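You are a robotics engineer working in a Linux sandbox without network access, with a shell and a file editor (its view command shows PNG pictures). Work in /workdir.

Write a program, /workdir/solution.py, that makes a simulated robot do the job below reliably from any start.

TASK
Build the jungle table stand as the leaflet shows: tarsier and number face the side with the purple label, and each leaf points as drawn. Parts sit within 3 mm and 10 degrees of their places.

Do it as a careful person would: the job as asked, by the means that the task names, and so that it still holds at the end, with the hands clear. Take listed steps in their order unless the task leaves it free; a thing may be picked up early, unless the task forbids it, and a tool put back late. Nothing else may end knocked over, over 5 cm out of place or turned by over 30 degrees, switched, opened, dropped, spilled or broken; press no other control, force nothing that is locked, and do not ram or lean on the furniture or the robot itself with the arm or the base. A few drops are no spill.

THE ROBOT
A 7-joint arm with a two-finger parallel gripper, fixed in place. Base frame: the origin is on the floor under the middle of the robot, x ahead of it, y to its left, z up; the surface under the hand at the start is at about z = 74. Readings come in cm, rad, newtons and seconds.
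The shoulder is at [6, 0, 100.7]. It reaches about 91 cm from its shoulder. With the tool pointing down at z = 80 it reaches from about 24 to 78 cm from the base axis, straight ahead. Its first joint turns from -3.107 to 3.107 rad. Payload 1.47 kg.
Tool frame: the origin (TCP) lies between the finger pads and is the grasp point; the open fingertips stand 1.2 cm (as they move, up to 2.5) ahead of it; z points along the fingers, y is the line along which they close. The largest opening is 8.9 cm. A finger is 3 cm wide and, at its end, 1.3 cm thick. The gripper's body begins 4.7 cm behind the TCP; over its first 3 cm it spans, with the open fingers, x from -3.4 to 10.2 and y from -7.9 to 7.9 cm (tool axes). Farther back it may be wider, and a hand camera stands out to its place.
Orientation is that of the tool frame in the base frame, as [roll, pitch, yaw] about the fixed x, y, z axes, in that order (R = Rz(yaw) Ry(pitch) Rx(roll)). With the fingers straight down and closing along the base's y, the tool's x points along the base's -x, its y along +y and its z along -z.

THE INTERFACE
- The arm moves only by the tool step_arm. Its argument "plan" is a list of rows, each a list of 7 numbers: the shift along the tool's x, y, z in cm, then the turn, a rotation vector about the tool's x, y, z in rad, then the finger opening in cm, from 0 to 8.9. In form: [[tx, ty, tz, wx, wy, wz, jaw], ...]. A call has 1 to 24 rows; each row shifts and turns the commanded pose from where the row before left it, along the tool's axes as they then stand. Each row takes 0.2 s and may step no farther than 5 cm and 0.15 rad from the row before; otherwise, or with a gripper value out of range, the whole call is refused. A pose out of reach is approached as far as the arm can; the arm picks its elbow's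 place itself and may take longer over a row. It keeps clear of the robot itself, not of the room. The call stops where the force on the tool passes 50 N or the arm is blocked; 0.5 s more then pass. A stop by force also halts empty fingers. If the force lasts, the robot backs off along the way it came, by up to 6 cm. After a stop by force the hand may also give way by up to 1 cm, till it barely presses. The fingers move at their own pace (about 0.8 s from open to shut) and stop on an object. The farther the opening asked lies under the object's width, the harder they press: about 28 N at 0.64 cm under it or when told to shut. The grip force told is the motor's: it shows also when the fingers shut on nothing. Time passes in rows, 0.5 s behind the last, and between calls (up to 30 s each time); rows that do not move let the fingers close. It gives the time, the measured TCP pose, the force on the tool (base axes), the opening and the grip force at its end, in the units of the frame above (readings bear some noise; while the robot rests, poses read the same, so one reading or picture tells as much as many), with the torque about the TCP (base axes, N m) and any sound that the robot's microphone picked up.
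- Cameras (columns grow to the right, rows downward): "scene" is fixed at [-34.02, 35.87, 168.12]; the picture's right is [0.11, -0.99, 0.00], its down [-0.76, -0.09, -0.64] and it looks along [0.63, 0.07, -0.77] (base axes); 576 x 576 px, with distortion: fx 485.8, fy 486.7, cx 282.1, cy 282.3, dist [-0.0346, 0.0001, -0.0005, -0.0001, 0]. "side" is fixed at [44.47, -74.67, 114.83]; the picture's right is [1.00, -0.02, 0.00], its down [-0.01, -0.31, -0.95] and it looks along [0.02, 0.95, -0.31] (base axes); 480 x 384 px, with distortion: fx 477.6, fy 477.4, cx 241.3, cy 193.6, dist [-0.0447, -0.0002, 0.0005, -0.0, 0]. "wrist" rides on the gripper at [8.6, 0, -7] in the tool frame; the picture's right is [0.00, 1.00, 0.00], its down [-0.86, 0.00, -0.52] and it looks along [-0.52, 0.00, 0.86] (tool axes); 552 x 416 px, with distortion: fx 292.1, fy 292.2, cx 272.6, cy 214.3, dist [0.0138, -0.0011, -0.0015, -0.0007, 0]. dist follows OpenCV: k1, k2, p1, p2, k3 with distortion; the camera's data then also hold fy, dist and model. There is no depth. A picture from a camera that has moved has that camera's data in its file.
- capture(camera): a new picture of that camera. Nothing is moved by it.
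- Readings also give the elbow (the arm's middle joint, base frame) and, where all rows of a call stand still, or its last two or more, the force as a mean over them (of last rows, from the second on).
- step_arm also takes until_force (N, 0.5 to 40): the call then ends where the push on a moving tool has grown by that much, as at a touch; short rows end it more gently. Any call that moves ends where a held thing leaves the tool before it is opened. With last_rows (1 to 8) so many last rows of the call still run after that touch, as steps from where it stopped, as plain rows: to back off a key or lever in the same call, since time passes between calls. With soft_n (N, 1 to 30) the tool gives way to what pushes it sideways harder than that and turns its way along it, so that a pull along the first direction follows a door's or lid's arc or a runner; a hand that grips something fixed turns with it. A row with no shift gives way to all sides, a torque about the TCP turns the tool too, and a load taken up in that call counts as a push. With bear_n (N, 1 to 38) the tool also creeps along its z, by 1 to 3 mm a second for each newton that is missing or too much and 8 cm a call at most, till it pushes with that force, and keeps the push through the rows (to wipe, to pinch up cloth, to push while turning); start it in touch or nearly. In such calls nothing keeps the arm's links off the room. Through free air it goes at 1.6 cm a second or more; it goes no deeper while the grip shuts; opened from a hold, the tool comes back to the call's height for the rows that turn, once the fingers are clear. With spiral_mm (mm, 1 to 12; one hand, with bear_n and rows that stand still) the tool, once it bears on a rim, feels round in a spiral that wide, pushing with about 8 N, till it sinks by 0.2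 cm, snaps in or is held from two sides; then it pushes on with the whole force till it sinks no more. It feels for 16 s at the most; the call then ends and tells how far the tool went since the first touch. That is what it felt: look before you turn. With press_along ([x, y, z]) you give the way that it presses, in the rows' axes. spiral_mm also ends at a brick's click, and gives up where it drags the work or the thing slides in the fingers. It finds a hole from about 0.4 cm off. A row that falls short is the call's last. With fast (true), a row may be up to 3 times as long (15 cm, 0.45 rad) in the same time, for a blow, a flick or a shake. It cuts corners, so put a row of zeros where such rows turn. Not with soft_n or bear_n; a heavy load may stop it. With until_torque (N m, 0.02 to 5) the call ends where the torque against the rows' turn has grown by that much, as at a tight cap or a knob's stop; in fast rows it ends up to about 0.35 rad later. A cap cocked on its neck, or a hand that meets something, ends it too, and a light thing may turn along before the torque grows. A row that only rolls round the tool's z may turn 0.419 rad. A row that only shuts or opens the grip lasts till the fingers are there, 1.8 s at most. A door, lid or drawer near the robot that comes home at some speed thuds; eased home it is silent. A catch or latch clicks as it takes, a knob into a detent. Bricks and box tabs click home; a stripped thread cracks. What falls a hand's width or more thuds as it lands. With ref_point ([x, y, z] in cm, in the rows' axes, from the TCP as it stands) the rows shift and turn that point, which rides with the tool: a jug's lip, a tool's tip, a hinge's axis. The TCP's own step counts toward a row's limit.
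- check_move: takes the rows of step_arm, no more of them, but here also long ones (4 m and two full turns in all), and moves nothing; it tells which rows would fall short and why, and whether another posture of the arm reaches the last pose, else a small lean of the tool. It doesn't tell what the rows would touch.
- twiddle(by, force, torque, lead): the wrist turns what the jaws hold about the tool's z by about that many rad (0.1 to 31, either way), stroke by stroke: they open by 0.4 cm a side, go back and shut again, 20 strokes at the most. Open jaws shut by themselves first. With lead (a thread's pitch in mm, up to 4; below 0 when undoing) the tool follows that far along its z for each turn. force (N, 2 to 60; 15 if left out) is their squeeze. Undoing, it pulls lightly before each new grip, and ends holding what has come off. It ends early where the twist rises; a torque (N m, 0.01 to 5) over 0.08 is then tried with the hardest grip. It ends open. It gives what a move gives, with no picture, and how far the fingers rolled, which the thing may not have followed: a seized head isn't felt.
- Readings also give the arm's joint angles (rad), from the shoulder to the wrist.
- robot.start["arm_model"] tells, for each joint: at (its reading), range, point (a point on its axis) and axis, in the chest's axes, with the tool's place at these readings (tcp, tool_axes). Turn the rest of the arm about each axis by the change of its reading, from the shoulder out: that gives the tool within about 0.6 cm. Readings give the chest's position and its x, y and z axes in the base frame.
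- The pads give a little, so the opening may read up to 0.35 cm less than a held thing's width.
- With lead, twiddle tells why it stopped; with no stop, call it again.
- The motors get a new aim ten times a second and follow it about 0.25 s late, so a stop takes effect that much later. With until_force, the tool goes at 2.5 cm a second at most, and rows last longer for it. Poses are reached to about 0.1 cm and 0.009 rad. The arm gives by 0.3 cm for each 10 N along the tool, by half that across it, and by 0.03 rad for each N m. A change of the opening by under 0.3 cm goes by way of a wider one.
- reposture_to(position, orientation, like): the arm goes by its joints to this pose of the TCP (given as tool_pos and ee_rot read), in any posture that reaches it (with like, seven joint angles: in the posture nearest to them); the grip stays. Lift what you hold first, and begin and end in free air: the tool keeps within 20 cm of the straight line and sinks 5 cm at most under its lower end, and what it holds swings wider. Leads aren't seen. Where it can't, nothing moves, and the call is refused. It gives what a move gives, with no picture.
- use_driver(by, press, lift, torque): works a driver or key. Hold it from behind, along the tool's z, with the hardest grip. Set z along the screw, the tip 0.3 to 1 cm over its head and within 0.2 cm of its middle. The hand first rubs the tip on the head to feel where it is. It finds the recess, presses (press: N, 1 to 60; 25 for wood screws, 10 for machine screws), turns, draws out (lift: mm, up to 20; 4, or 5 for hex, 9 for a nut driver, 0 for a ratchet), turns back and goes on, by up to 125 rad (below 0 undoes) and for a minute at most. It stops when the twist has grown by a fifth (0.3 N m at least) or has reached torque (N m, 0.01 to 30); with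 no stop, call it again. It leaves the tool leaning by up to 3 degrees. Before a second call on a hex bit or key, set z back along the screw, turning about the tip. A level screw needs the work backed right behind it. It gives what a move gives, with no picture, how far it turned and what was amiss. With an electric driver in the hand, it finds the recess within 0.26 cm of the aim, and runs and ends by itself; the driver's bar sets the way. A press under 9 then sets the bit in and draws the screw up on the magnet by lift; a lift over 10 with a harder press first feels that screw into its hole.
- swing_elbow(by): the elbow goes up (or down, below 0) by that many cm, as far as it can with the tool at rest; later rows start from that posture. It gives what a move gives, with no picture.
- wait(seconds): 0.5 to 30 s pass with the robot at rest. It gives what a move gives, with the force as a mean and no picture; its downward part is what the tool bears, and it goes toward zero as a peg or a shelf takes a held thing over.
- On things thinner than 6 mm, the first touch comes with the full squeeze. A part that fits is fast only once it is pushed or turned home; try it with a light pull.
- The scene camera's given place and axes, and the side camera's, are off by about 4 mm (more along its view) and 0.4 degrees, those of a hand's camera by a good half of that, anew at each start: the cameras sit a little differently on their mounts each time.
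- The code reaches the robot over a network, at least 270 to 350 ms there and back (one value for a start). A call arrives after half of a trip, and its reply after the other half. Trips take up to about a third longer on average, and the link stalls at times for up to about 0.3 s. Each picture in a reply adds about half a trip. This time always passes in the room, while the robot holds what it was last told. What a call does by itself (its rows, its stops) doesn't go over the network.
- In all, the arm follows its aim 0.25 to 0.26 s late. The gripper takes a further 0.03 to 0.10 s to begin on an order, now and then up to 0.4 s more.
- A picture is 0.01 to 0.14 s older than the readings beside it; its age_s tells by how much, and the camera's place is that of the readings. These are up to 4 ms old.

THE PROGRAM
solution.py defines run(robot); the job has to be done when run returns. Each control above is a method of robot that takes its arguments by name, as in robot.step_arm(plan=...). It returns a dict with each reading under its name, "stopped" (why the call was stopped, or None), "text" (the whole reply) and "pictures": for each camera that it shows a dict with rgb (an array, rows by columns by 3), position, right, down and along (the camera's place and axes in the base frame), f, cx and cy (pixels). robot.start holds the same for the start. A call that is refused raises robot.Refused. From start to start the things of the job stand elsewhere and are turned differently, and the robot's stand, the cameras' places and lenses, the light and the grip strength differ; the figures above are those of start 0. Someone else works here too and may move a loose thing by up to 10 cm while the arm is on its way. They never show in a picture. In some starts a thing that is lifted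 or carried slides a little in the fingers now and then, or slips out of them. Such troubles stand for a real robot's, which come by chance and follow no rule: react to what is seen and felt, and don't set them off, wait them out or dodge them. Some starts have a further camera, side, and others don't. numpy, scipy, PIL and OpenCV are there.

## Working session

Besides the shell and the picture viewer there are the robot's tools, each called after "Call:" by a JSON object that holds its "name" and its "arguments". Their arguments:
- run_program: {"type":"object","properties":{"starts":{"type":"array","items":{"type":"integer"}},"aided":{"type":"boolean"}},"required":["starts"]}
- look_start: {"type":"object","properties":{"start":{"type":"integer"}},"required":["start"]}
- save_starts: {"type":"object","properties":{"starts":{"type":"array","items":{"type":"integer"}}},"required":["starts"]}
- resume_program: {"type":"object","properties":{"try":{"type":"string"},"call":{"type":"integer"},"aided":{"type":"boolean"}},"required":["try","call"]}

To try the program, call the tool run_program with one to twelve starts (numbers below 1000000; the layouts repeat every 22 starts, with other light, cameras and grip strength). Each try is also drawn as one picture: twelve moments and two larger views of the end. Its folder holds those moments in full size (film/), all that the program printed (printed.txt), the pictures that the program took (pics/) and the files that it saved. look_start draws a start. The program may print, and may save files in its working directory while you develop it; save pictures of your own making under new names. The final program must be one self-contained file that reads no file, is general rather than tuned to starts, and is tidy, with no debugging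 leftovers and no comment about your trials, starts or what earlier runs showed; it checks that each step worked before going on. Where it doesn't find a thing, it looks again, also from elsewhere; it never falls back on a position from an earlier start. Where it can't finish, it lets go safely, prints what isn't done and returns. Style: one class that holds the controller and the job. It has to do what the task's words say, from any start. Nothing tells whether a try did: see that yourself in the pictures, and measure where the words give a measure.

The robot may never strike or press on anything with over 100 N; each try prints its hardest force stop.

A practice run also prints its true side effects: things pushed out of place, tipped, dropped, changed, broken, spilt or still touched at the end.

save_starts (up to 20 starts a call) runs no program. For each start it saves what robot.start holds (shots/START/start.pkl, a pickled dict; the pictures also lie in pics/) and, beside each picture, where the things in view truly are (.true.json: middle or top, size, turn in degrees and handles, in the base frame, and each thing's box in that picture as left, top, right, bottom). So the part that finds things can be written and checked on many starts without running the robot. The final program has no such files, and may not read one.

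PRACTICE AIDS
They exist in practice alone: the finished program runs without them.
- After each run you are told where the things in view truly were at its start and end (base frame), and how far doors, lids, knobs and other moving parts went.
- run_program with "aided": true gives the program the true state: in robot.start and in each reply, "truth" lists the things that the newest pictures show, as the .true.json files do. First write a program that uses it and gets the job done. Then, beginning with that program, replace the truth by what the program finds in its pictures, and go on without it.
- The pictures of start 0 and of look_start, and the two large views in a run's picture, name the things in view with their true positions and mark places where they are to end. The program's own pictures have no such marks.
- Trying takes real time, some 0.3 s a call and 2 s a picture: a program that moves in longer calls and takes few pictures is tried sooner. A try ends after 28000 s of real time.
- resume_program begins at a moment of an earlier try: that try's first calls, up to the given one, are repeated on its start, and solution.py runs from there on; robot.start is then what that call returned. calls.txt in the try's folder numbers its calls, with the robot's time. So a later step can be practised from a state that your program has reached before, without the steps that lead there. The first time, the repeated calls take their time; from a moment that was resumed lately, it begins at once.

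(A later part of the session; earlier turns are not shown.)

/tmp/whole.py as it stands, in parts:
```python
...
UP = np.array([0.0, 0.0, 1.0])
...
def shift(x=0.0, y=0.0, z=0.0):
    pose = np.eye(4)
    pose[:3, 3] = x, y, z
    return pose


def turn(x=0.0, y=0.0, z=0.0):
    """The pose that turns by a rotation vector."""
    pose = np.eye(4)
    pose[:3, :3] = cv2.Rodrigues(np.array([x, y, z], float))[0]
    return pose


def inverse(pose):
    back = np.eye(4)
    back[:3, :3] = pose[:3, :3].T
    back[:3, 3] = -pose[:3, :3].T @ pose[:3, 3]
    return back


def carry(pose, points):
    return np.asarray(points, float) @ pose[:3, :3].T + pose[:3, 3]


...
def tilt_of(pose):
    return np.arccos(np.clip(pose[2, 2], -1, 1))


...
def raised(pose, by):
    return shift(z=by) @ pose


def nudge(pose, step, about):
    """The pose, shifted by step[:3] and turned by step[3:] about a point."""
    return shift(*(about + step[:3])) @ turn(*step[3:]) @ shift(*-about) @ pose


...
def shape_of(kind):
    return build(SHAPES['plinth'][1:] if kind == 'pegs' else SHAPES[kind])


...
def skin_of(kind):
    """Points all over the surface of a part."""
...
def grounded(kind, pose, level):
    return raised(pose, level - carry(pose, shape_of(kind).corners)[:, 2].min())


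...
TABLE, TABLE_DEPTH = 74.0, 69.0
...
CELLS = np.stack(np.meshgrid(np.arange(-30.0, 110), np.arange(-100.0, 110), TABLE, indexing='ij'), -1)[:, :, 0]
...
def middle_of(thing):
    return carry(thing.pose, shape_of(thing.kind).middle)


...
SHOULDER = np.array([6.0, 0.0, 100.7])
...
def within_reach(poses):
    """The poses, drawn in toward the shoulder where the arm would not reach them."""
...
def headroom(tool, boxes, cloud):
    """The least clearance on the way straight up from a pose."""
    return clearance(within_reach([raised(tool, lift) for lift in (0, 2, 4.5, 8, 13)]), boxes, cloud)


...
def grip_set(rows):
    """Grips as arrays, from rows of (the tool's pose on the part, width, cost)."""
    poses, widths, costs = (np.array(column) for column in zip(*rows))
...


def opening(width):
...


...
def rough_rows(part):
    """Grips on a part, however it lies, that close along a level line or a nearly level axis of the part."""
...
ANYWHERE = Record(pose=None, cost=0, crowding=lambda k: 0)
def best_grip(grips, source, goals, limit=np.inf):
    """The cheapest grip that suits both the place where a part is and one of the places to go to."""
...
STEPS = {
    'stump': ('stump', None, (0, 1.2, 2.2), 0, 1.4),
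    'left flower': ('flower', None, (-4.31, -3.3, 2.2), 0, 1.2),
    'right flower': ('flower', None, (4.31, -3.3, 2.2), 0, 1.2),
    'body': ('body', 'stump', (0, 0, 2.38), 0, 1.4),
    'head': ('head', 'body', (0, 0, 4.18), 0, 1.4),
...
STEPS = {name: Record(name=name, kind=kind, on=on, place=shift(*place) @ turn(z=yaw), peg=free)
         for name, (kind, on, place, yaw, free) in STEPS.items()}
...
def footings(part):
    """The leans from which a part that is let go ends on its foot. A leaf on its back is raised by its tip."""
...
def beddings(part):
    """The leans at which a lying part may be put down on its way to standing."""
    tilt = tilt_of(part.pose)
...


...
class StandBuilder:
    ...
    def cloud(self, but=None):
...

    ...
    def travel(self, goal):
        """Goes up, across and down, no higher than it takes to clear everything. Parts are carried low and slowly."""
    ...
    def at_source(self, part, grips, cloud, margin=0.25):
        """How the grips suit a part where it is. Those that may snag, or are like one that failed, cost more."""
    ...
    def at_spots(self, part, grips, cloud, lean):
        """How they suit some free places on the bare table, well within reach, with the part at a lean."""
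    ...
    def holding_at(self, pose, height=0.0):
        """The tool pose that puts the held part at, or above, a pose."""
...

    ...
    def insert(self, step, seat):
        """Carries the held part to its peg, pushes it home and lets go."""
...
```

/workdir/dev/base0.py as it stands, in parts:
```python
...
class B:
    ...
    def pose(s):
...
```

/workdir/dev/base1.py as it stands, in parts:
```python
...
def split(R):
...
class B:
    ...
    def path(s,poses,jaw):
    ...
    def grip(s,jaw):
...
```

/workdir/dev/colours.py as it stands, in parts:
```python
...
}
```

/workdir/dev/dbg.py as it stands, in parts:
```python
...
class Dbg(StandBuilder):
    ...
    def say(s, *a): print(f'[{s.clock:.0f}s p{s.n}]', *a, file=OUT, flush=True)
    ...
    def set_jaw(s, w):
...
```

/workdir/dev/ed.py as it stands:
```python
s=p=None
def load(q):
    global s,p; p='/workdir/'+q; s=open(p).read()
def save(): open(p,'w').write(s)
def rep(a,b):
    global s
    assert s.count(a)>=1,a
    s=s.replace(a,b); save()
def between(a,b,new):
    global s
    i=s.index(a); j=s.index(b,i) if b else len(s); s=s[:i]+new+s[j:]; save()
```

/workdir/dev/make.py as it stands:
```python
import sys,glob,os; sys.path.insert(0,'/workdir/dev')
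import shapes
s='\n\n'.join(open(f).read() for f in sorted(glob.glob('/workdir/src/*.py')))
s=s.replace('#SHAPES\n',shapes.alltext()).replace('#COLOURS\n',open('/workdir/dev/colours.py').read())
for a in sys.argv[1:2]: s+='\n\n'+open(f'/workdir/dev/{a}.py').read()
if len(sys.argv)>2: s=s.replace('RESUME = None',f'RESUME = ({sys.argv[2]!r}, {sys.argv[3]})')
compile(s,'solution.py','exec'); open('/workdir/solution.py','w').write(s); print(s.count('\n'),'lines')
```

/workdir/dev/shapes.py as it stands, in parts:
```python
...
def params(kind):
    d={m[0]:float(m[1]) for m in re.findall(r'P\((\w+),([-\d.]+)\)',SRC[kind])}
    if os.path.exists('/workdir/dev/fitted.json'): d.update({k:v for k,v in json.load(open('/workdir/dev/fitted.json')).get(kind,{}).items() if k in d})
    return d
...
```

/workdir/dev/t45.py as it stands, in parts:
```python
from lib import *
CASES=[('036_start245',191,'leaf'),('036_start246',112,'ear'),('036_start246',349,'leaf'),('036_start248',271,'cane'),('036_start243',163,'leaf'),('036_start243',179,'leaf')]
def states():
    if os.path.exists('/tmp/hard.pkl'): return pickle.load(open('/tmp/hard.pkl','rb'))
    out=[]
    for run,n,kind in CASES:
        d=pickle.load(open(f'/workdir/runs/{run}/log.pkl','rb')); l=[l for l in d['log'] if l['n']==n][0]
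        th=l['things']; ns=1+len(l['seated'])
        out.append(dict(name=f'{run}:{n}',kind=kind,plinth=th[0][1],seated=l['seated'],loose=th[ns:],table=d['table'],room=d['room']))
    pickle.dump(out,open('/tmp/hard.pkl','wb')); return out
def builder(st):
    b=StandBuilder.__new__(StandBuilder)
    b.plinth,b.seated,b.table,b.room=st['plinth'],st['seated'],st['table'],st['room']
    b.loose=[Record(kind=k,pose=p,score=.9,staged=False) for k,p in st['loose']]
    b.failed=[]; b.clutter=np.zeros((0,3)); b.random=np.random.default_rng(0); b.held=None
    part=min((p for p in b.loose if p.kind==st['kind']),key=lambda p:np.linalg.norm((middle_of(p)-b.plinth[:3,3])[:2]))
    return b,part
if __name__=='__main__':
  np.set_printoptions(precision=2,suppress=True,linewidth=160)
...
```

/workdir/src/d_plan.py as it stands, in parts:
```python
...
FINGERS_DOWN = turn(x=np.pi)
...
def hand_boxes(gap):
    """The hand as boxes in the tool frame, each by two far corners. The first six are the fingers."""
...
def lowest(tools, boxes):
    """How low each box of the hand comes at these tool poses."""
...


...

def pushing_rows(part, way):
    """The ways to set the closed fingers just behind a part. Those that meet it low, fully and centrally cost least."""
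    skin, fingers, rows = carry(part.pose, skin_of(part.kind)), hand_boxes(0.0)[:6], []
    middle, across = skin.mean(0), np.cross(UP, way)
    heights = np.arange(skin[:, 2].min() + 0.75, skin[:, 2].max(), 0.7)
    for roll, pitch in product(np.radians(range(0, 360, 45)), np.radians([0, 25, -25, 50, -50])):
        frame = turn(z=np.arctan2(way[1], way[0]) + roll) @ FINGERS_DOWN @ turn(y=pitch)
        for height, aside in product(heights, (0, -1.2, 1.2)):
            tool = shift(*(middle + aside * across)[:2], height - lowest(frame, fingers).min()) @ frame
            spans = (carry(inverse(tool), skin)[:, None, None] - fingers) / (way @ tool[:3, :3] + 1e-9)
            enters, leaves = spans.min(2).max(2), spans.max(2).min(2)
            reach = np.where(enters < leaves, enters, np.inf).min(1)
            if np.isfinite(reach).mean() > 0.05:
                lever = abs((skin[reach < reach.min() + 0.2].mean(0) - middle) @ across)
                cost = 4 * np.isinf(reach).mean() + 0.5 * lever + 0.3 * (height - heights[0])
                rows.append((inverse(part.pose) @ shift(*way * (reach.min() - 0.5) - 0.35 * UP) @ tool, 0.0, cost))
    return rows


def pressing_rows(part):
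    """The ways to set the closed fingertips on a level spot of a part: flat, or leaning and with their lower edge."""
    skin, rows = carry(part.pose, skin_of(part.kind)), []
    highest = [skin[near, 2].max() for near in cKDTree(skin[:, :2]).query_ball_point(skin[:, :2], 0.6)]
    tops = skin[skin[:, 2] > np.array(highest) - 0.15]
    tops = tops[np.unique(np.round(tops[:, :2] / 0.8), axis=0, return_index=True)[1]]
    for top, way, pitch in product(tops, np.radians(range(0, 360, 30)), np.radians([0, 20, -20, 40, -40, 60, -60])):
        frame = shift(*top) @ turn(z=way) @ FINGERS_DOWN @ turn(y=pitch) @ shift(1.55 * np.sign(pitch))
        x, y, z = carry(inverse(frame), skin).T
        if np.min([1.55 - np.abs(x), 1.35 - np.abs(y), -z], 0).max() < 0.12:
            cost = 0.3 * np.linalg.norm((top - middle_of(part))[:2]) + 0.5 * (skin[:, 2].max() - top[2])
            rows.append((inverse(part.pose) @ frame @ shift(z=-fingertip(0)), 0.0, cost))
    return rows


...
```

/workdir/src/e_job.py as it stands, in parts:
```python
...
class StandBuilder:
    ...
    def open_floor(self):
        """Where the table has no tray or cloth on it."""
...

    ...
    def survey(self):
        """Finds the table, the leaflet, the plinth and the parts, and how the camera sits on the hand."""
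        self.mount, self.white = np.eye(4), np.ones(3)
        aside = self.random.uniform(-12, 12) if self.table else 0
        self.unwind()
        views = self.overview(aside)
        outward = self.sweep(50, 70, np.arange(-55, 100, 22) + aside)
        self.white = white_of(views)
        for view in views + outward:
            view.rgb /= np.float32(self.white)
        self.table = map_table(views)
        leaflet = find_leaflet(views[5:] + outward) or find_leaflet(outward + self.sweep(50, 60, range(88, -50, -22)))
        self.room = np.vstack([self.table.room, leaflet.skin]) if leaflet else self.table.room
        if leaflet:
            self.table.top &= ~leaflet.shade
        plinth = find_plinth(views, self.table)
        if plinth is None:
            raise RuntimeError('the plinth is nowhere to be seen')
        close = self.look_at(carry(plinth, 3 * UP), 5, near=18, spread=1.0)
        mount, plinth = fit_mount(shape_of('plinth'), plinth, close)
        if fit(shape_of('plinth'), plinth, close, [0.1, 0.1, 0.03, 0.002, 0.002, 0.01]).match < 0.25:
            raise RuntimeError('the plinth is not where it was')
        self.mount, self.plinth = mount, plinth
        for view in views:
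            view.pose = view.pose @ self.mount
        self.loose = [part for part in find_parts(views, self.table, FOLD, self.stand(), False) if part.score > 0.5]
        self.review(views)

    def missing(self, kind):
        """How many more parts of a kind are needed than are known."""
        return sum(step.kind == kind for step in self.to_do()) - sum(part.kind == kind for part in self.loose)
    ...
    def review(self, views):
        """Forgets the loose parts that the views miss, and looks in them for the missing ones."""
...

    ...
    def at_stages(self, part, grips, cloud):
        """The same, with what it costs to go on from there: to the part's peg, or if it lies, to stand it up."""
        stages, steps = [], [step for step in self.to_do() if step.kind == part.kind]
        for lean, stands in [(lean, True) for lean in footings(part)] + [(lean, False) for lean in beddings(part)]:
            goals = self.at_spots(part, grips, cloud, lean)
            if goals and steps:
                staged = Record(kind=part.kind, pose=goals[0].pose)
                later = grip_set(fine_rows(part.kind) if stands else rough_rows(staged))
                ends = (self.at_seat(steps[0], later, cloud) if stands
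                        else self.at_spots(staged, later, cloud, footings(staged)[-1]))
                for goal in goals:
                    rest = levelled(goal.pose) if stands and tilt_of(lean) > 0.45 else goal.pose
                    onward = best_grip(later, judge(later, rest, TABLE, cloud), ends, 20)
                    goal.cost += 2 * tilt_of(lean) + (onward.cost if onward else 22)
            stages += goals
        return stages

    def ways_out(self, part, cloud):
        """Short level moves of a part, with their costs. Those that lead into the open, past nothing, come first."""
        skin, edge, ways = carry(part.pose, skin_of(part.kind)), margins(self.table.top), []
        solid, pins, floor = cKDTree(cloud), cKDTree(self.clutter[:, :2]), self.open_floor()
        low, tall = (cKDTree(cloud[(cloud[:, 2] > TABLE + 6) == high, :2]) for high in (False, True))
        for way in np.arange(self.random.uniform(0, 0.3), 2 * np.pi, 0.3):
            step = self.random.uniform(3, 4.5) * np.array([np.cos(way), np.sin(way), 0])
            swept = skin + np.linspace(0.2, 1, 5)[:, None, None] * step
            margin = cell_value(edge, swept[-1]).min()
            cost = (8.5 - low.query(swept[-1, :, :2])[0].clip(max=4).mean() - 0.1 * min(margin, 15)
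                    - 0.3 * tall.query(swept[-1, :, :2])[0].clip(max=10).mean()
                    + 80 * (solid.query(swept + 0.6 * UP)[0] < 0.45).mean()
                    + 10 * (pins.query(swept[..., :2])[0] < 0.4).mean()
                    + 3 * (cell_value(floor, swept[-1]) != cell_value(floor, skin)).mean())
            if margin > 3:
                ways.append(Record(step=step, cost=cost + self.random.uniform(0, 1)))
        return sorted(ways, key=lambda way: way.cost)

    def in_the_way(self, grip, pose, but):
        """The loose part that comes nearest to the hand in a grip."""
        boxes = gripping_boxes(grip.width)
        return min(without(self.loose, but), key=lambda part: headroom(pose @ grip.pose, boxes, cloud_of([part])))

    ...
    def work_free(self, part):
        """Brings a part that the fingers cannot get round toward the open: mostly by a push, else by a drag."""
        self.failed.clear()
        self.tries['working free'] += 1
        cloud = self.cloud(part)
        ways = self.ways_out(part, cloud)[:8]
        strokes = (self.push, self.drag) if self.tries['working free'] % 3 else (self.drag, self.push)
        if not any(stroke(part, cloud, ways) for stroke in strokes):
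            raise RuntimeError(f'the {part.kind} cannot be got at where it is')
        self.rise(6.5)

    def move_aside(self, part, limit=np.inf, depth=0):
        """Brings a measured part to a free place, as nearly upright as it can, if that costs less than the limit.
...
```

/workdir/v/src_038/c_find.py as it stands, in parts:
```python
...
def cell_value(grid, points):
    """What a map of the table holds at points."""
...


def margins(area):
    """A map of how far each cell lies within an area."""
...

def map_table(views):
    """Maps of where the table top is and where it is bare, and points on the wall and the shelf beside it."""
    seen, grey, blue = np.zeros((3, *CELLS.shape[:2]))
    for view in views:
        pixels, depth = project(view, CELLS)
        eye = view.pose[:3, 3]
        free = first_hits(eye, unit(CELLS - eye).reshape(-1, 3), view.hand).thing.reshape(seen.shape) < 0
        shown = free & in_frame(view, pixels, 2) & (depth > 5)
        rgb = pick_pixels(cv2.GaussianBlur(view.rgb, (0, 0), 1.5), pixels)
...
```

View /workdir/v/a.jpg

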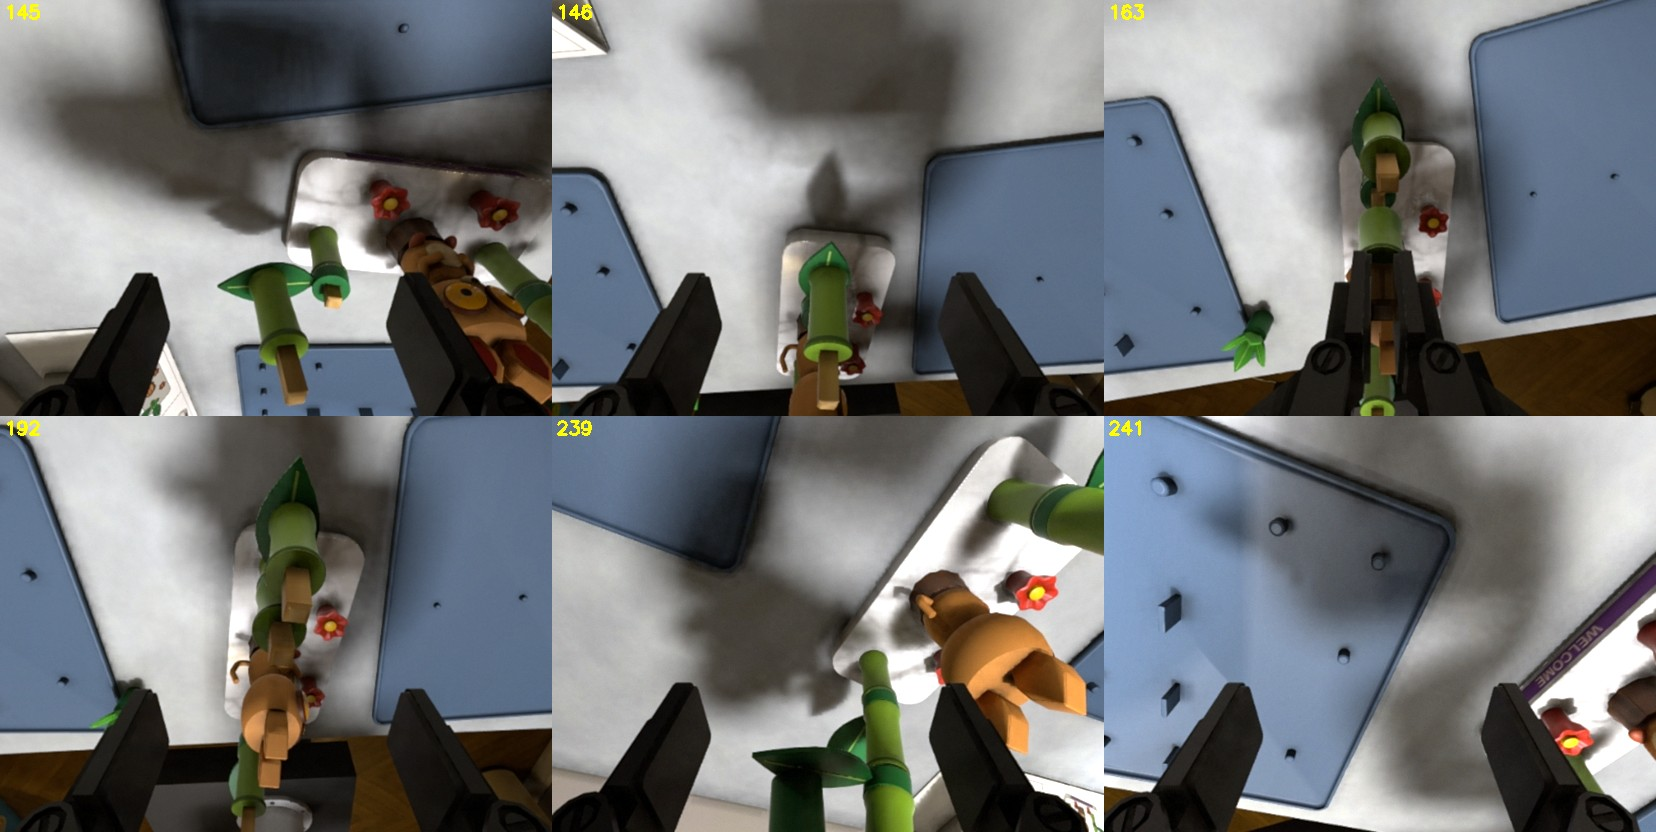

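```bash
cd /workdir/dev; python3 - <<'E'
import sys; sys.path.insert(0,'/workdir/dev')
from ed import *
load('dev/t45.py')
rep("('036_start243',179,'leaf')]","('036_start243',179,'leaf'),('039_start48',152,'leaf'),('039_start46',152,'leaf'),('039_start46',160,'leaf'),('039_start46',188,'leaf'),('039_start46',200,'leaf')]")
rep("part=min((p for p in b.loose if p.kind==st['kind']),key=lambda p:np.linalg.norm((middle_of(p)-b.plinth[:3,3])[:2]))","part=min((p for p in b.loose if p.kind==st['kind']),key=lambda p:np.linalg.norm((middle_of(p)-b.plinth[:3,3])[:2])-100*(tilt_of(p.pose)>2))")
E
rm /tmp/hard.pkl; cat > /tmp/p.py <<'E'
import sys; sys.path.insert(0,'/workdir/dev')
from t45 import *
np.set_printoptions(precision=2,suppress=True,linewidth=160)
S=states()
for n in (151,159,187,199):
    d=pickle.load(open('/workdir/runs/039_start46/log.pkl','rb')) if n==151 else d
    l=[l for l in d['log'] if l['n']==n][0]; th=l['things']; ns=1+len(l['seated'])
    st=dict(name=f'039_start46:{n}',kind='leaf',plinth=th[0][1],seated=l['seated'],loose=th[ns:],table=d['table'],room=d['room'])
    S=[s for s in S if s['name']!=f'039_start46:{n+1}']+[st]
pickle.dump(S,open('/tmp/hard.pkl','wb')); del d
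for st in S[7:]:
    b,part=builder(st); cloud=b.cloud(part); grips=grip_set(rough_rows(part)); src=b.at_source(part,grips,cloud)
    print('##',st['name'],middle_of(part),'grips',len(grips.cost),np.isfinite(src.cost).sum())
    for lean in footings(part)+beddings(part):
        goals=b.at_spots(part,grips,cloud,lean)
        g=best_grip(grips,src,goals); g2=best_grip(grips,ANYWHERE,goals)
        print('  lean',np.degrees(tilt_of(lean)).round(),len(goals),{tuple(carry(x.pose,shape_of('leaf').middle)[:2].round().tolist()) for x in goals},g and round(g.cost,1),g2 and round(g2.cost,1))
im=np.uint8(b.table.top)*100+np.uint8(b.table.bare)*120; im=cv2.cvtColor(cv2.resize(im,None,fx=5,fy=5,interpolation=0),cv2.COLOR_GRAY2BGR)
for p in cloud: cv2.circle(im,tuple(int(v) for v in ((p[:2]-CELLS[0,0,:2])*5)[::-1]),1,(0,0,255),-1)
cv2.circle(im,tuple(int(v) for v in ((SHOULDER[:2]-CELLS[0,0,:2])*5)[::-1]),49*5,(255,0,0),1)
cv2.imwrite('/workdir/v/a.png',im[::-1,::-1])
E
OMP_NUM_THREADS=1 timeout 550 python3 /tmp/p.py
```

```text
## 039_start46:151 [ 48.32 -11.87  74.59] grips 306 131
  lean 63.0 20 {(73.0, -31.0), (72.0, -21.0), (71.0, -41.0)} None 5.5
  lean 170.0 36 {(73.0, -32.0), (72.0, -22.0), (62.0, -6.0)} 4.9 2.7
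## 039_start46:159 [ 72.03 -40.98  74.67] grips 314 57
  lean 63.0 21 {(72.0, -21.0), (72.0, -32.0), (71.0, -42.0)} None 4.6
  lean 170.0 35 {(73.0, -32.0), (72.0, -22.0), (72.0, -42.0)} 3.9 2.6
## 039_start46:187 [ 74.01 -21.01  74.65] grips 338 85
  lean 63.0 21 {(73.0, -31.0), (72.0, -21.0), (71.0, -41.0)} None 3.7
  lean 170.0 34 {(73.0, -32.0), (72.0, -22.0), (82.0, -21.0)} 3.1 2.5
## 039_start46:199 [ 73.04 -20.96  74.64] grips 282 96
  lean 63.0 19 {(73.0, -31.0), (72.0, -21.0), (82.0, -23.0)} 12.1 7.5
  lean 170.0 34 {(82.0, -22.0), (72.0, -21.0), (74.0, -31.0)} 4.2 2.7
```

View /workdir/v/a.png

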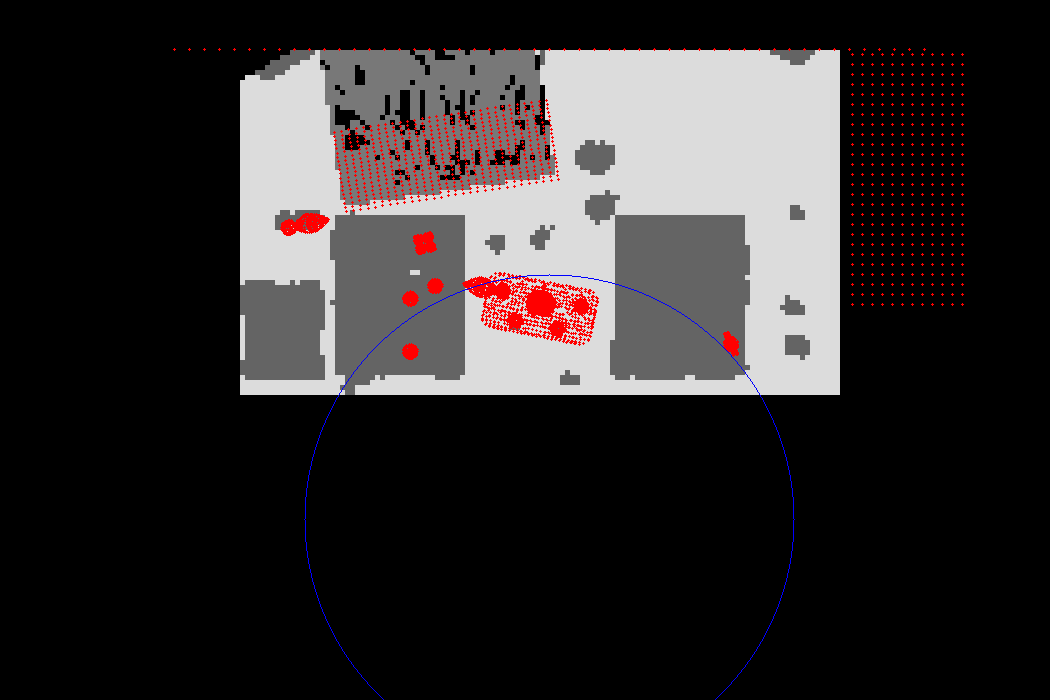

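```bash
cd /workdir; python3 - <<'E'
import sys; sys.path.insert(0,'/workdir/dev')
from ed import *
load('src/e_job.py')
rep("""        self.review(views)

    def missing(""","""        self.review(views)
        self.table.bare |= patches_at(~self.table.bare, [middle_of(part) for part in self.loose])

    def missing(""")
rep("goal.cost += 2 * tilt_of(lean) + (onward.cost if onward else 22)","goal.cost += 2 * tilt_of(lean) + (onward.cost if onward else 22) + (0 if stands else 8)")
load('src/c_find.py')
rep("def map_table(views):",'''def patches_at(area, points):
    """A map of the small patches of an area that lie at these points."""
    _, labels, boxes, _ = cv2.connectedComponentsWithStats(np.uint8(area))
    return np.isin(labels, cell_value(labels, np.reshape(points, (-1, 3)))) & (boxes[labels, 4] < 100)


def map_table(views):''')
E
cat > dev/t48.py <<'E'
from t45 import *
np.set_printoptions(precision=2,suppress=True,linewidth=160)
def state(run,step):
    f=f'/tmp/st_{run}_{step}.pkl'
    if not os.path.exists(f):
        d=pickle.load(open(f'/workdir/runs/{run}/log.pkl','rb'))
        first=d['states'][0]; s=[s for s in d['states'] if len(s['seated'])==step][0]
        pickle.dump(dict(name=run,kind='leaf',plinth=s['plinth'],seated=s['seated'],loose=[(p['kind'],p['pose']) for p in s['loose']],first=[(p['kind'],p['pose']) for p in first['loose']],table=d['table'],room=d['room']),open(f,'wb'))
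    st=pickle.load(open(f,'rb'))
    st['table'].bare|=patches_at(~st['table'].bare,[middle_of(Record(kind=k,pose=p)) for k,p in st['first']])
    return st
class Stop(Exception): pass
if __name__=='__main__':
  for run in sys.argv[1].split(','):
    st=state(run,10); rng=np.random.default_rng(1)
    for trial in range(int(sys.argv[2])):
        b,part=builder(st); b.random=np.random.default_rng(trial); b.tries=Counter(); t=time.time()
        ok=CELLS[margins(b.table.top)>7]; ok=ok[(np.abs(np.linalg.norm(ok[:,:2]-[6,0],axis=1)-52)<14)&(cKDTree(b.cloud(part)[:,:2]).query(ok[:,:2])[0]>9)]
        rest=grounded('leaf',turn(z=rng.uniform(0,6.3))@turn(y=np.radians(170)),0)
        part.pose=shift(*ok[rng.integers(len(ok))]-carry(rest,shape_of('leaf').middle)*[1,1,0])@rest
        out=[f'{middle_of(part)[:2].round()}']
        def pick(p,grip): out.append(f'c{grip.cost:.0f}')
        def set_down(pose,staged): part.pose=nudge(pose,rng.normal(0,[.1,.1,0,.0,.0,.03]),middle_of(Record(kind='leaf',pose=pose))); out.append(f'{middle_of(part)[:2].round()}t{np.degrees(tilt_of(pose)):.0f}')
        def stop(*a,**k): out.append('other'); raise Stop
        b.pick,b.set_down,b.work_free,b.measure=pick,set_down,stop,stop
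        try:
            for k in range(6):
                b.move_aside(part)
                if tilt_of(part.pose)<2: break
        except Stop: pass
        print(run,k+1,' '.join(out),round(time.time()-t),flush=True)
E
cd dev; (OMP_NUM_THREADS=1 timeout 560 python3 t48.py 039_start46,039_start48,039_start49 4 > /tmp/o1 2>&1 &) ; sleep 20; OMP_NUM_THREADS=1 timeout 540 python3 t48.py 039_start45,039_start47,039_start52,039_start55 3; cat /tmp/o1
```

```text
039_start45 6 [ 56. -26.] c38 [ 60. -15.]t170 c38 [ 53. -18.]t170 c38 [ 60. -15.]t170 c38 [ 53. -18.]t170 c38 [ 51. -18.]t170 c38 [ 70. -11.]t170 20
039_start45 6 [64.  1.] c38 [ 62. -13.]t170 c38 [ 62. -13.]t170 c38 [ 71. -11.]t170 c38 [ 63. -13.]t170 c38 [ 62. -13.]t170 c38 [ 62. -13.]t170 18
039_start45 6 [44. 36.] c38 [ 71. -11.]t170 c38 [ 58. -18.]t170 c38 [ 71. -11.]t170 c38 [ 71. -11.]t170 c38 [ 72. -12.]t170 c38 [ 72. -11.]t170 18
039_start47 6 [ 52. -32.] c38 [ 41. -45.]t170 c38 [ 41. -45.]t170 c38 [ 41. -45.]t170 c38 [ 41. -45.]t170 c38 [ 31. -46.]t170 c38 [ 31. -46.]t170 18
039_start47 6 [65. -6.] c38 [ 69. -13.]t170 c38 [ 68. -12.]t170 c38 [ 69. -13.]t170 c38 [ 31. -46.]t170 c38 [ 31. -46.]t170 c38 [ 52. -45.]t170 21
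039_start47 6 [ 42. -29.] c38 [ 32. -46.]t170 c38 [ 31. -46.]t170 c38 [ 31. -46.]t170 c38 [ 31. -46.]t170 c38 [ 31. -46.]t170 c38 [ 31. -46.]t170 23
039_start52 6 [63. 12.] c38 [71.  1.]t170 c38 [71.  1.]t170 c38 [70.  0.]t170 c38 [71.  1.]t170 c38 [70. -0.]t170 c38 [71.  1.]t170 29
039_start52 6 [69. 10.] c38 [71.  1.]t170 c38 [71.  1.]t170 c38 [70.  0.]t170 c38 [71.  1.]t170 c38 [70.  0.]t170 c38 [71.  1.]t170 31
039_start52 6 [54. 10.] c38 [71.  1.]t170 c38 [71.  1.]t170 c38 [71.  1.]t170 c38 [71.  1.]t170 c38 [71.  1.]t170 c38 [71.  1.]t170 31
039_start55 6 [ 63. -31.] c38 [ 37. -38.]t170 c38 [ 37. -38.]t170 c38 [ 37. -38.]t170 c38 [ 37. -38.]t170 c38 [ 36. -38.]t170 c38 [ 37. -38.]t170 26
039_start55 6 [ 68. -11.] c38 [ 72. -15.]t170 c38 [ 72. -15.]t170 c38 [ 73. -15.]t170 c38 [ 73. -15.]t170 c38 [ 72. -15.]t170 c38 [ 37. -38.]t170 26
039_start55 6 [ 56. -13.] c38 [ 38. -38.]t170 c38 [ 37. -38.]t170 c38 [ 36. -38.]t170 c38 [ 36. -38.]t170 c38 [ 36. -38.]t170 c38 [ 37. -38.]t170 22
039_start46 6 [ 61. -33.] c38 [ 72. -22.]t170 c38 [ 72. -21.]t170 c38 [ 72. -21.]t170 c38 [ 72. -21.]t170 c38 [ 73. -21.]t170 c38 [ 72. -22.]t170 19
039_start46 6 [ 67. -22.] c38 [ 72. -21.]t170 c38 [ 72. -21.]t170 c38 [ 72. -21.]t170 c38 [ 72. -21.]t170 c38 [ 72. -21.]t170 c38 [ 72. -21.]t170 19
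039_start46 6 [ 52. -31.] c38 [ 72. -21.]t170 c38 [ 72. -22.]t170 c38 [ 72. -21.]t170 c38 [ 72. -21.]t170 c38 [ 72. -21.]t170 c38 [ 72. -21.]t170 19
039_start46 6 [65. -5.] c38 [ 72. -21.]t170 c38 [ 72. -21.]t170 c38 [ 72. -21.]t170 c38 [ 72. -21.]t170 c38 [ 72. -21.]t170 c38 [ 72. -22.]t170 20
039_start48 6 [ 60. -36.] c38 [ 68. -25.]t170 c38 [ 68. -22.]t170 c38 [ 67. -33.]t170 c38 [ 67. -33.]t170 c38 [ 67. -34.]t170 c38 [ 31. -52.]t170 19
039_start48 6 [ 66. -11.] c38 [ 68. -21.]t170 c38 [ 70. -21.]t170 c38 [ 69. -22.]t170 c38 [ 67. -31.]t170 c38 [ 31. -52.]t170 c38 [ 31. -52.]t170 23
039_start48 6 [ 51. -44.] c38 [ 31. -52.]t170 c38 [ 31. -52.]t170 c38 [ 31. -52.]t170 c38 [ 32. -52.]t170 c38 [ 31. -52.]t170 c38 [ 31. -52.]t170 26
039_start48 6 [ 65. -19.] c38 [ 68. -23.]t170 c38 [ 68. -22.]t170 c38 [ 69. -23.]t170 c38 [ 68. -22.]t170 c38 [ 68. -22.]t170 c38 [ 68. -23.]t170 26
039_start49 6 [58. 39.] c38 [56. 41.]t170 c38 [56. 41.]t170 c38 [56. 42.]t170 c38 [56. 42.]t170 c38 [55. 43.]t170 c38 [56. 43.]t170 31
039_start49 6 [68. -8.] c38 [ 64. -15.]t170 c38 [ 64. -15.]t170 c38 [ 65. -14.]t170 c38 [ 66. -13.]t170 c38 [ 65. -14.]t170 c38 [ 65. -14.]t170 29
039_start49 6 [45. 12.] c38 [56. 41.]t170 c38 [56. 43.]t170 c38 [56. 42.]t170 c38 [56. 42.]t170 c38 [56. 41.]t170 c38 [56. 41.]t170 29
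039_start49 6 [ 67. -12.] c38 [56. 41.]t170 c38 [56. 41.]t170 c38 [56. 43.]t170 c38 [56. 43.]t170 c38 [56. 43.]t170 c38 [56. 42.]t170 28
```

```bash
cd /workdir/dev; sed -i 's/np.radians(170)/np.radians(190.5)/' t48.py; (OMP_NUM_THREADS=1 timeout 560 python3 t48.py 039_start46,039_start48,039_start49 4 > /tmp/o1 2>&1 &) ; OMP_NUM_THREADS=1 timeout 540 python3 t48.py 039_start45,039_start47,039_start52,039_start55 3; sleep 15; cat /tmp/o1
```

```text
039_start45 2 [ 56. -26.] c30 [ 60. -15.]t170 c15 [ 61. -14.]t63 5
039_start45 1 [64.  1.] c15 [ 61. -14.]t63 2
039_start45 1 [ 46. -41.] c16 [ 61. -14.]t63 2
039_start47 2 [ 52. -32.] c29 [ 31. -46.]t170 c15 [ 52. -45.]t63 3
039_start47 1 [65. -6.] c16 [ 41. -45.]t63 2
039_start47 1 [ 43. -22.] c15 [ 52. -45.]t63 2
039_start52 2 [63. 12.] c30 [71.  1.]t170 c17 [71.  1.]t63 5
039_start52 1 [69. 10.] c17 [71.  1.]t63 2
039_start52 1 [56. -3.] c17 [70. -0.]t63 2
039_start55 2 [ 63. -31.] c30 [ 37. -38.]t170 c16 [ 72. -15.]t63 3
039_start55 1 [ 68. -11.] c16 [ 72. -16.]t63 2
039_start55 1 [ 57. -12.] c16 [ 72. -15.]t63 2
039_start46 2 [ 61. -33.] c30 [ 72. -22.]t170 c16 [ 72. -21.]t63 5
039_start46 2 [ 67. -22.] c31 [ 72. -21.]t170 c16 [ 72. -21.]t63 4
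039_start46 2 [ 60. -35.] c30 [ 72. -21.]t169 c16 [ 72. -22.]t63 4
039_start46 1 [ 43. -47.] c16 [ 37. -52.]t63 2
039_start48 2 [ 60. -36.] c30 [ 32. -52.]t170 c16 [ 32. -52.]t63 4
039_start48 1 [ 66. -11.] c16 [ 68. -22.]t63 2
039_start48 1 [ 52. -22.] c16 [ 32. -52.]t63 2
039_start48 2 [ 52. -40.] c30 [ 32. -52.]t170 c16 [ 32. -52.]t63 4
039_start49 2 [58. 39.] c30 [ 66. -13.]t170 c16 [ 64. -15.]t63 4
039_start49 1 [68. -8.] c16 [ 66. -13.]t63 2
039_start49 1 [47. 14.] c16 [ 64. -15.]t63 2
039_start49 1 [47.  6.] c18 [ 64. -15.]t63 2
```

```bash
cd /workdir; python3 - <<'E'
import sys; sys.path.insert(0,'/workdir/dev')
from ed import *
load('src/d_plan.py')
between("def pushing_rows(","def pressing_rows(",'''def pushing_rows(part, way):
    """The ways to set the closed fingers just behind a part. Those that meet it low, fully and centrally cost least."""
    skin, fingers, rows = carry(part.pose, skin_of(part.kind)), hand_boxes(0.0)[:6], []
    middle, across = skin.mean(0), np.cross(UP, way)
    heights = np.arange(skin[:, 2].min() + 0.8, skin[:, 2].max(), 0.7)
    for roll, pitch in product(np.radians(range(0, 360, 45)), np.radians([0, 25, -25, 50, -50])):
        frame = turn(z=np.arctan2(way[1], way[0]) + roll) @ FINGERS_DOWN @ turn(y=pitch)
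        for height, aside in product(heights, (0, -1.2, 1.2)):
            tool = shift(*(middle + aside * across)[:2], height - lowest(frame, fingers).min()) @ frame
            spans = (carry(inverse(tool), skin)[:, None, None] - fingers) / (way @ tool[:3, :3] + 1e-9)
            enters, leaves = spans.min(2).max(2), spans.max(2).min(2)
            reach = np.where(enters < leaves, enters, np.inf).min(1)
            met = np.mean(reach < reach.min() + 2)
            if met > 0.05:
                lever = abs((skin[reach < reach.min() + 0.2].mean(0) - middle) @ across)
                cost = 0.6 / met + 0.5 * lever + 0.5 * (height - heights[0])
                rows.append((inverse(part.pose) @ shift(*way * (reach.min() - 0.6) - 0.45 * UP) @ tool, 0.0, cost))
    return rows


''')
load('src/e_job.py')
between("    def ways_out(","    def in_the_way(",'''    def ways_out(self, part, cloud):
        """Short level moves of a part, with their costs. Those that lead toward the open, past nothing, come first."""
        skin, edge, ways = carry(part.pose, skin_of(part.kind)), margins(self.table.top), []
        solid, pins, floor = cKDTree(cloud), cKDTree(self.clutter[:, :2]), self.open_floor()
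        low, tall = (cKDTree(cloud[(cloud[:, 2] > TABLE + 6) == high, :2]) for high in (False, True))
        for way in np.arange(self.random.uniform(0, 0.3), 2 * np.pi, 0.3):
            step = self.random.uniform(3, 4.5) * np.array([np.cos(way), np.sin(way), 0])
            swept, onward = skin + np.linspace(0.2, 1, 5)[:, None, None] * step, (skin + 2 * step)[:, :2]
            margin = cell_value(edge, swept[-1]).min()
            cost = (9.5 - low.query(onward)[0].clip(max=4).mean() - 0.3 * tall.query(onward)[0].clip(max=10).mean()
                    - 0.15 * min(margin, 15) + 80 * (solid.query(swept + 0.6 * UP)[0] < 0.45).mean()
                    + 10 * (pins.query(swept[..., :2])[0] < 0.4).mean()
                    + 3 * (cell_value(floor, swept[-1]) != cell_value(floor, skin)).mean())
            if margin > 3:
                ways.append(Record(step=step, cost=cost + self.random.uniform(0, 1)))
        return sorted(ways, key=lambda way: way.cost)[:12]

''')
rep("        ways = self.ways_out(part, cloud)[:8]\n","        ways = self.ways_out(part, cloud)\n")
E
cat > /tmp/p.py <<'E'
import sys; sys.path.insert(0,'/workdir/dev')
from t45 import *
np.set_printoptions(precision=2,suppress=True,linewidth=160)
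class Stop(Exception): pass
S=states()
for i in eval(sys.argv[1]):
  st=S[i]
  for seed in range(3):
    b,part=builder(st); b.random=np.random.default_rng(seed); t=time.time(); P=inverse(b.plinth); b.tries=Counter({'working free':2*(seed==2)})
    def hover(pose,grip):
        F=sys._getframe(1); L=F.f_locals; tool=P@pose@grip.pose
        print('  ',F.f_code.co_name,'cost',round(grip.cost,1),'tip',carry(tool,[0,0,2.43]),'axis',tool[:3,2],'y',tool[:3,1],'move',P[:3,:3]@(L['step'] if 'step' in L else (grip.goal-pose)[:3,3]),round(time.time()-t)); raise Stop
    b.hover=hover
    if not seed: print('##',st['name'],part.kind,'ring',carry(P,part.pose[:3,3]),'mid',carry(P,middle_of(part)))
    try: b.work_free(part)
    except Stop: pass
    except RuntimeError as e: print(e)
E
(OMP_NUM_THREADS=1 timeout 500 python3 /tmp/p.py "[2,4]" > /tmp/o1 2>&1 &); OMP_NUM_THREADS=1 timeout 500 python3 /tmp/p.py "[6,5]"; sleep 10; cat /tmp/o1
```

```text
## 039_start48:152 leaf ring [-1.54  7.34  1.4 ] mid [-5.    7.51  0.59]
   push cost 8.9 tip [1.93 7.35 1.52] axis [ 0.75 -0.16 -0.64] y [-0.21 -0.98  0.  ] move [-4.31  0.91  0.  ] 14
   push cost 9.5 tip [-0.47  8.19  0.99] axis [-0.28 -0.31 -0.91] y [ 0.74 -0.67  0.  ] move [-3.8  -0.21  0.  ] 15
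   drag cost 3.3 tip [-2.31  8.52  1.55] axis [ 0.34 -0.01 -0.94] y [-0.03 -1.    0.  ] move [-2.51  1.79  0.  ] 2
## 036_start243:179 leaf ring [0.94 9.72 0.49] mid [-2.61  9.91  0.61]
   push cost 5.0 tip [3.99 8.61 0.39] axis [-0.  0. -1.] y [ 0.98 -0.2   0.  ] move [-3.56  0.74  0.  ] 5
   push cost 5.5 tip [3.92 8.39 0.39] axis [-0.  0. -1.] y [ 0.97 -0.24  0.  ] move [-3.29  0.81  0.  ] 5
   drag cost 4.8 tip [-2.72  9.91  0.68] axis [-0. -0. -1.] y [ 0.54 -0.84  0.  ] move [-3.12  1.02  0.  ] 1
## 036_start246:349 leaf ring [-2.79  7.24  1.36] mid [0.66 7.5  0.54]
   push cost 9.5 tip [3.61 7.97 0.27] axis [ 0. -0. -1.] y [ 0.98 -0.21  0.  ] move [-4.31  0.91  0.  ] 11
   push cost 9.5 tip [3.61 7.85 0.27] axis [ 0. -0. -1.] y [ 0.97 -0.24  0.  ] move [-2.95  0.74  0.  ] 12
   drag cost 3.8 tip [-1.59  8.52  1.9 ] axis [ 0.34 -0.01 -0.94] y [0.03 1.   0.  ] move [-2.48  3.26  0.  ] 3
## 036_start243:163 leaf ring [-5.12  8.12  0.49] mid [-8.66  8.44  0.6 ]
   push cost 8.0 tip [-7.8   8.5   1.08] axis [-0.  0. -1.] y [0.52 0.85 0.  ] move [3.31 0.8  0.  ] 4
   push cost 7.8 tip [-7.88  8.46  1.08] axis [-0.  0. -1.] y [0.55 0.83 0.  ] move [4.34 0.88 0.  ] 4
   drag cost 5.4 tip [-4.39  8.81  1.97] axis [-0. -0. -1.] y [ 0.54 -0.84  0.  ] move [2.86 1.29 0.  ] 1
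```

```bash
cd /workdir; cp -r src v/src_040; cat > dev/leaf_tail.py <<'E'

for name in ('left flower', 'right flower', 'left ear', 'right ear', 'top right cane', 'top left cane', 'sign', 'crown'): del STEPS[name]
_ins = Dbg.insert
Dbg.dropped = Counter()
RNG = np.random.default_rng(int(time.time() * 1000) % 100000)
def insert(s, step, seat):
    s.dropped[step.name] += 1
    if not (step.kind == 'leaf' and s.dropped[step.name] <= 2): return _ins(s, step, seat)
    s.tries[step.name] = 0
    while True:
        off = np.array([RNG.uniform(-13, 13), RNG.uniform(-8, 9), 12.0])
        spot = carry(s.plinth, off)
        if cell_value(margins(s.table.top), spot) > 12: break
    goal = within_reach(shift(*spot - seat[:3, 3]) @ s.holding_at(seat))
    while headroom(goal, hand_boxes(opening(s.held.width)), s.cloud()) < 0.6 or headroom(goal, s.boxes(), s.cloud()) < 0.6: goal = within_reach(raised(goal, 1))
    s.travel(goal)
    kind, width = s.held.kind, s.held.width
    s.say('DROP', kind, 0, carry(inverse(s.plinth), (s.tool @ s.held.pose)[:3, 3]))
    s.held, s.lost_at = None, s.tool[:3, 3]
    s.set_jaw(opening(width))
    raise RuntimeError('drop')
Dbg.insert = insert
E
cat dev/dbg.py dev/leaf_tail.py > dev/dbgl.py; python3 dev/make.py dbgl
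```

```text
2233 lines
```

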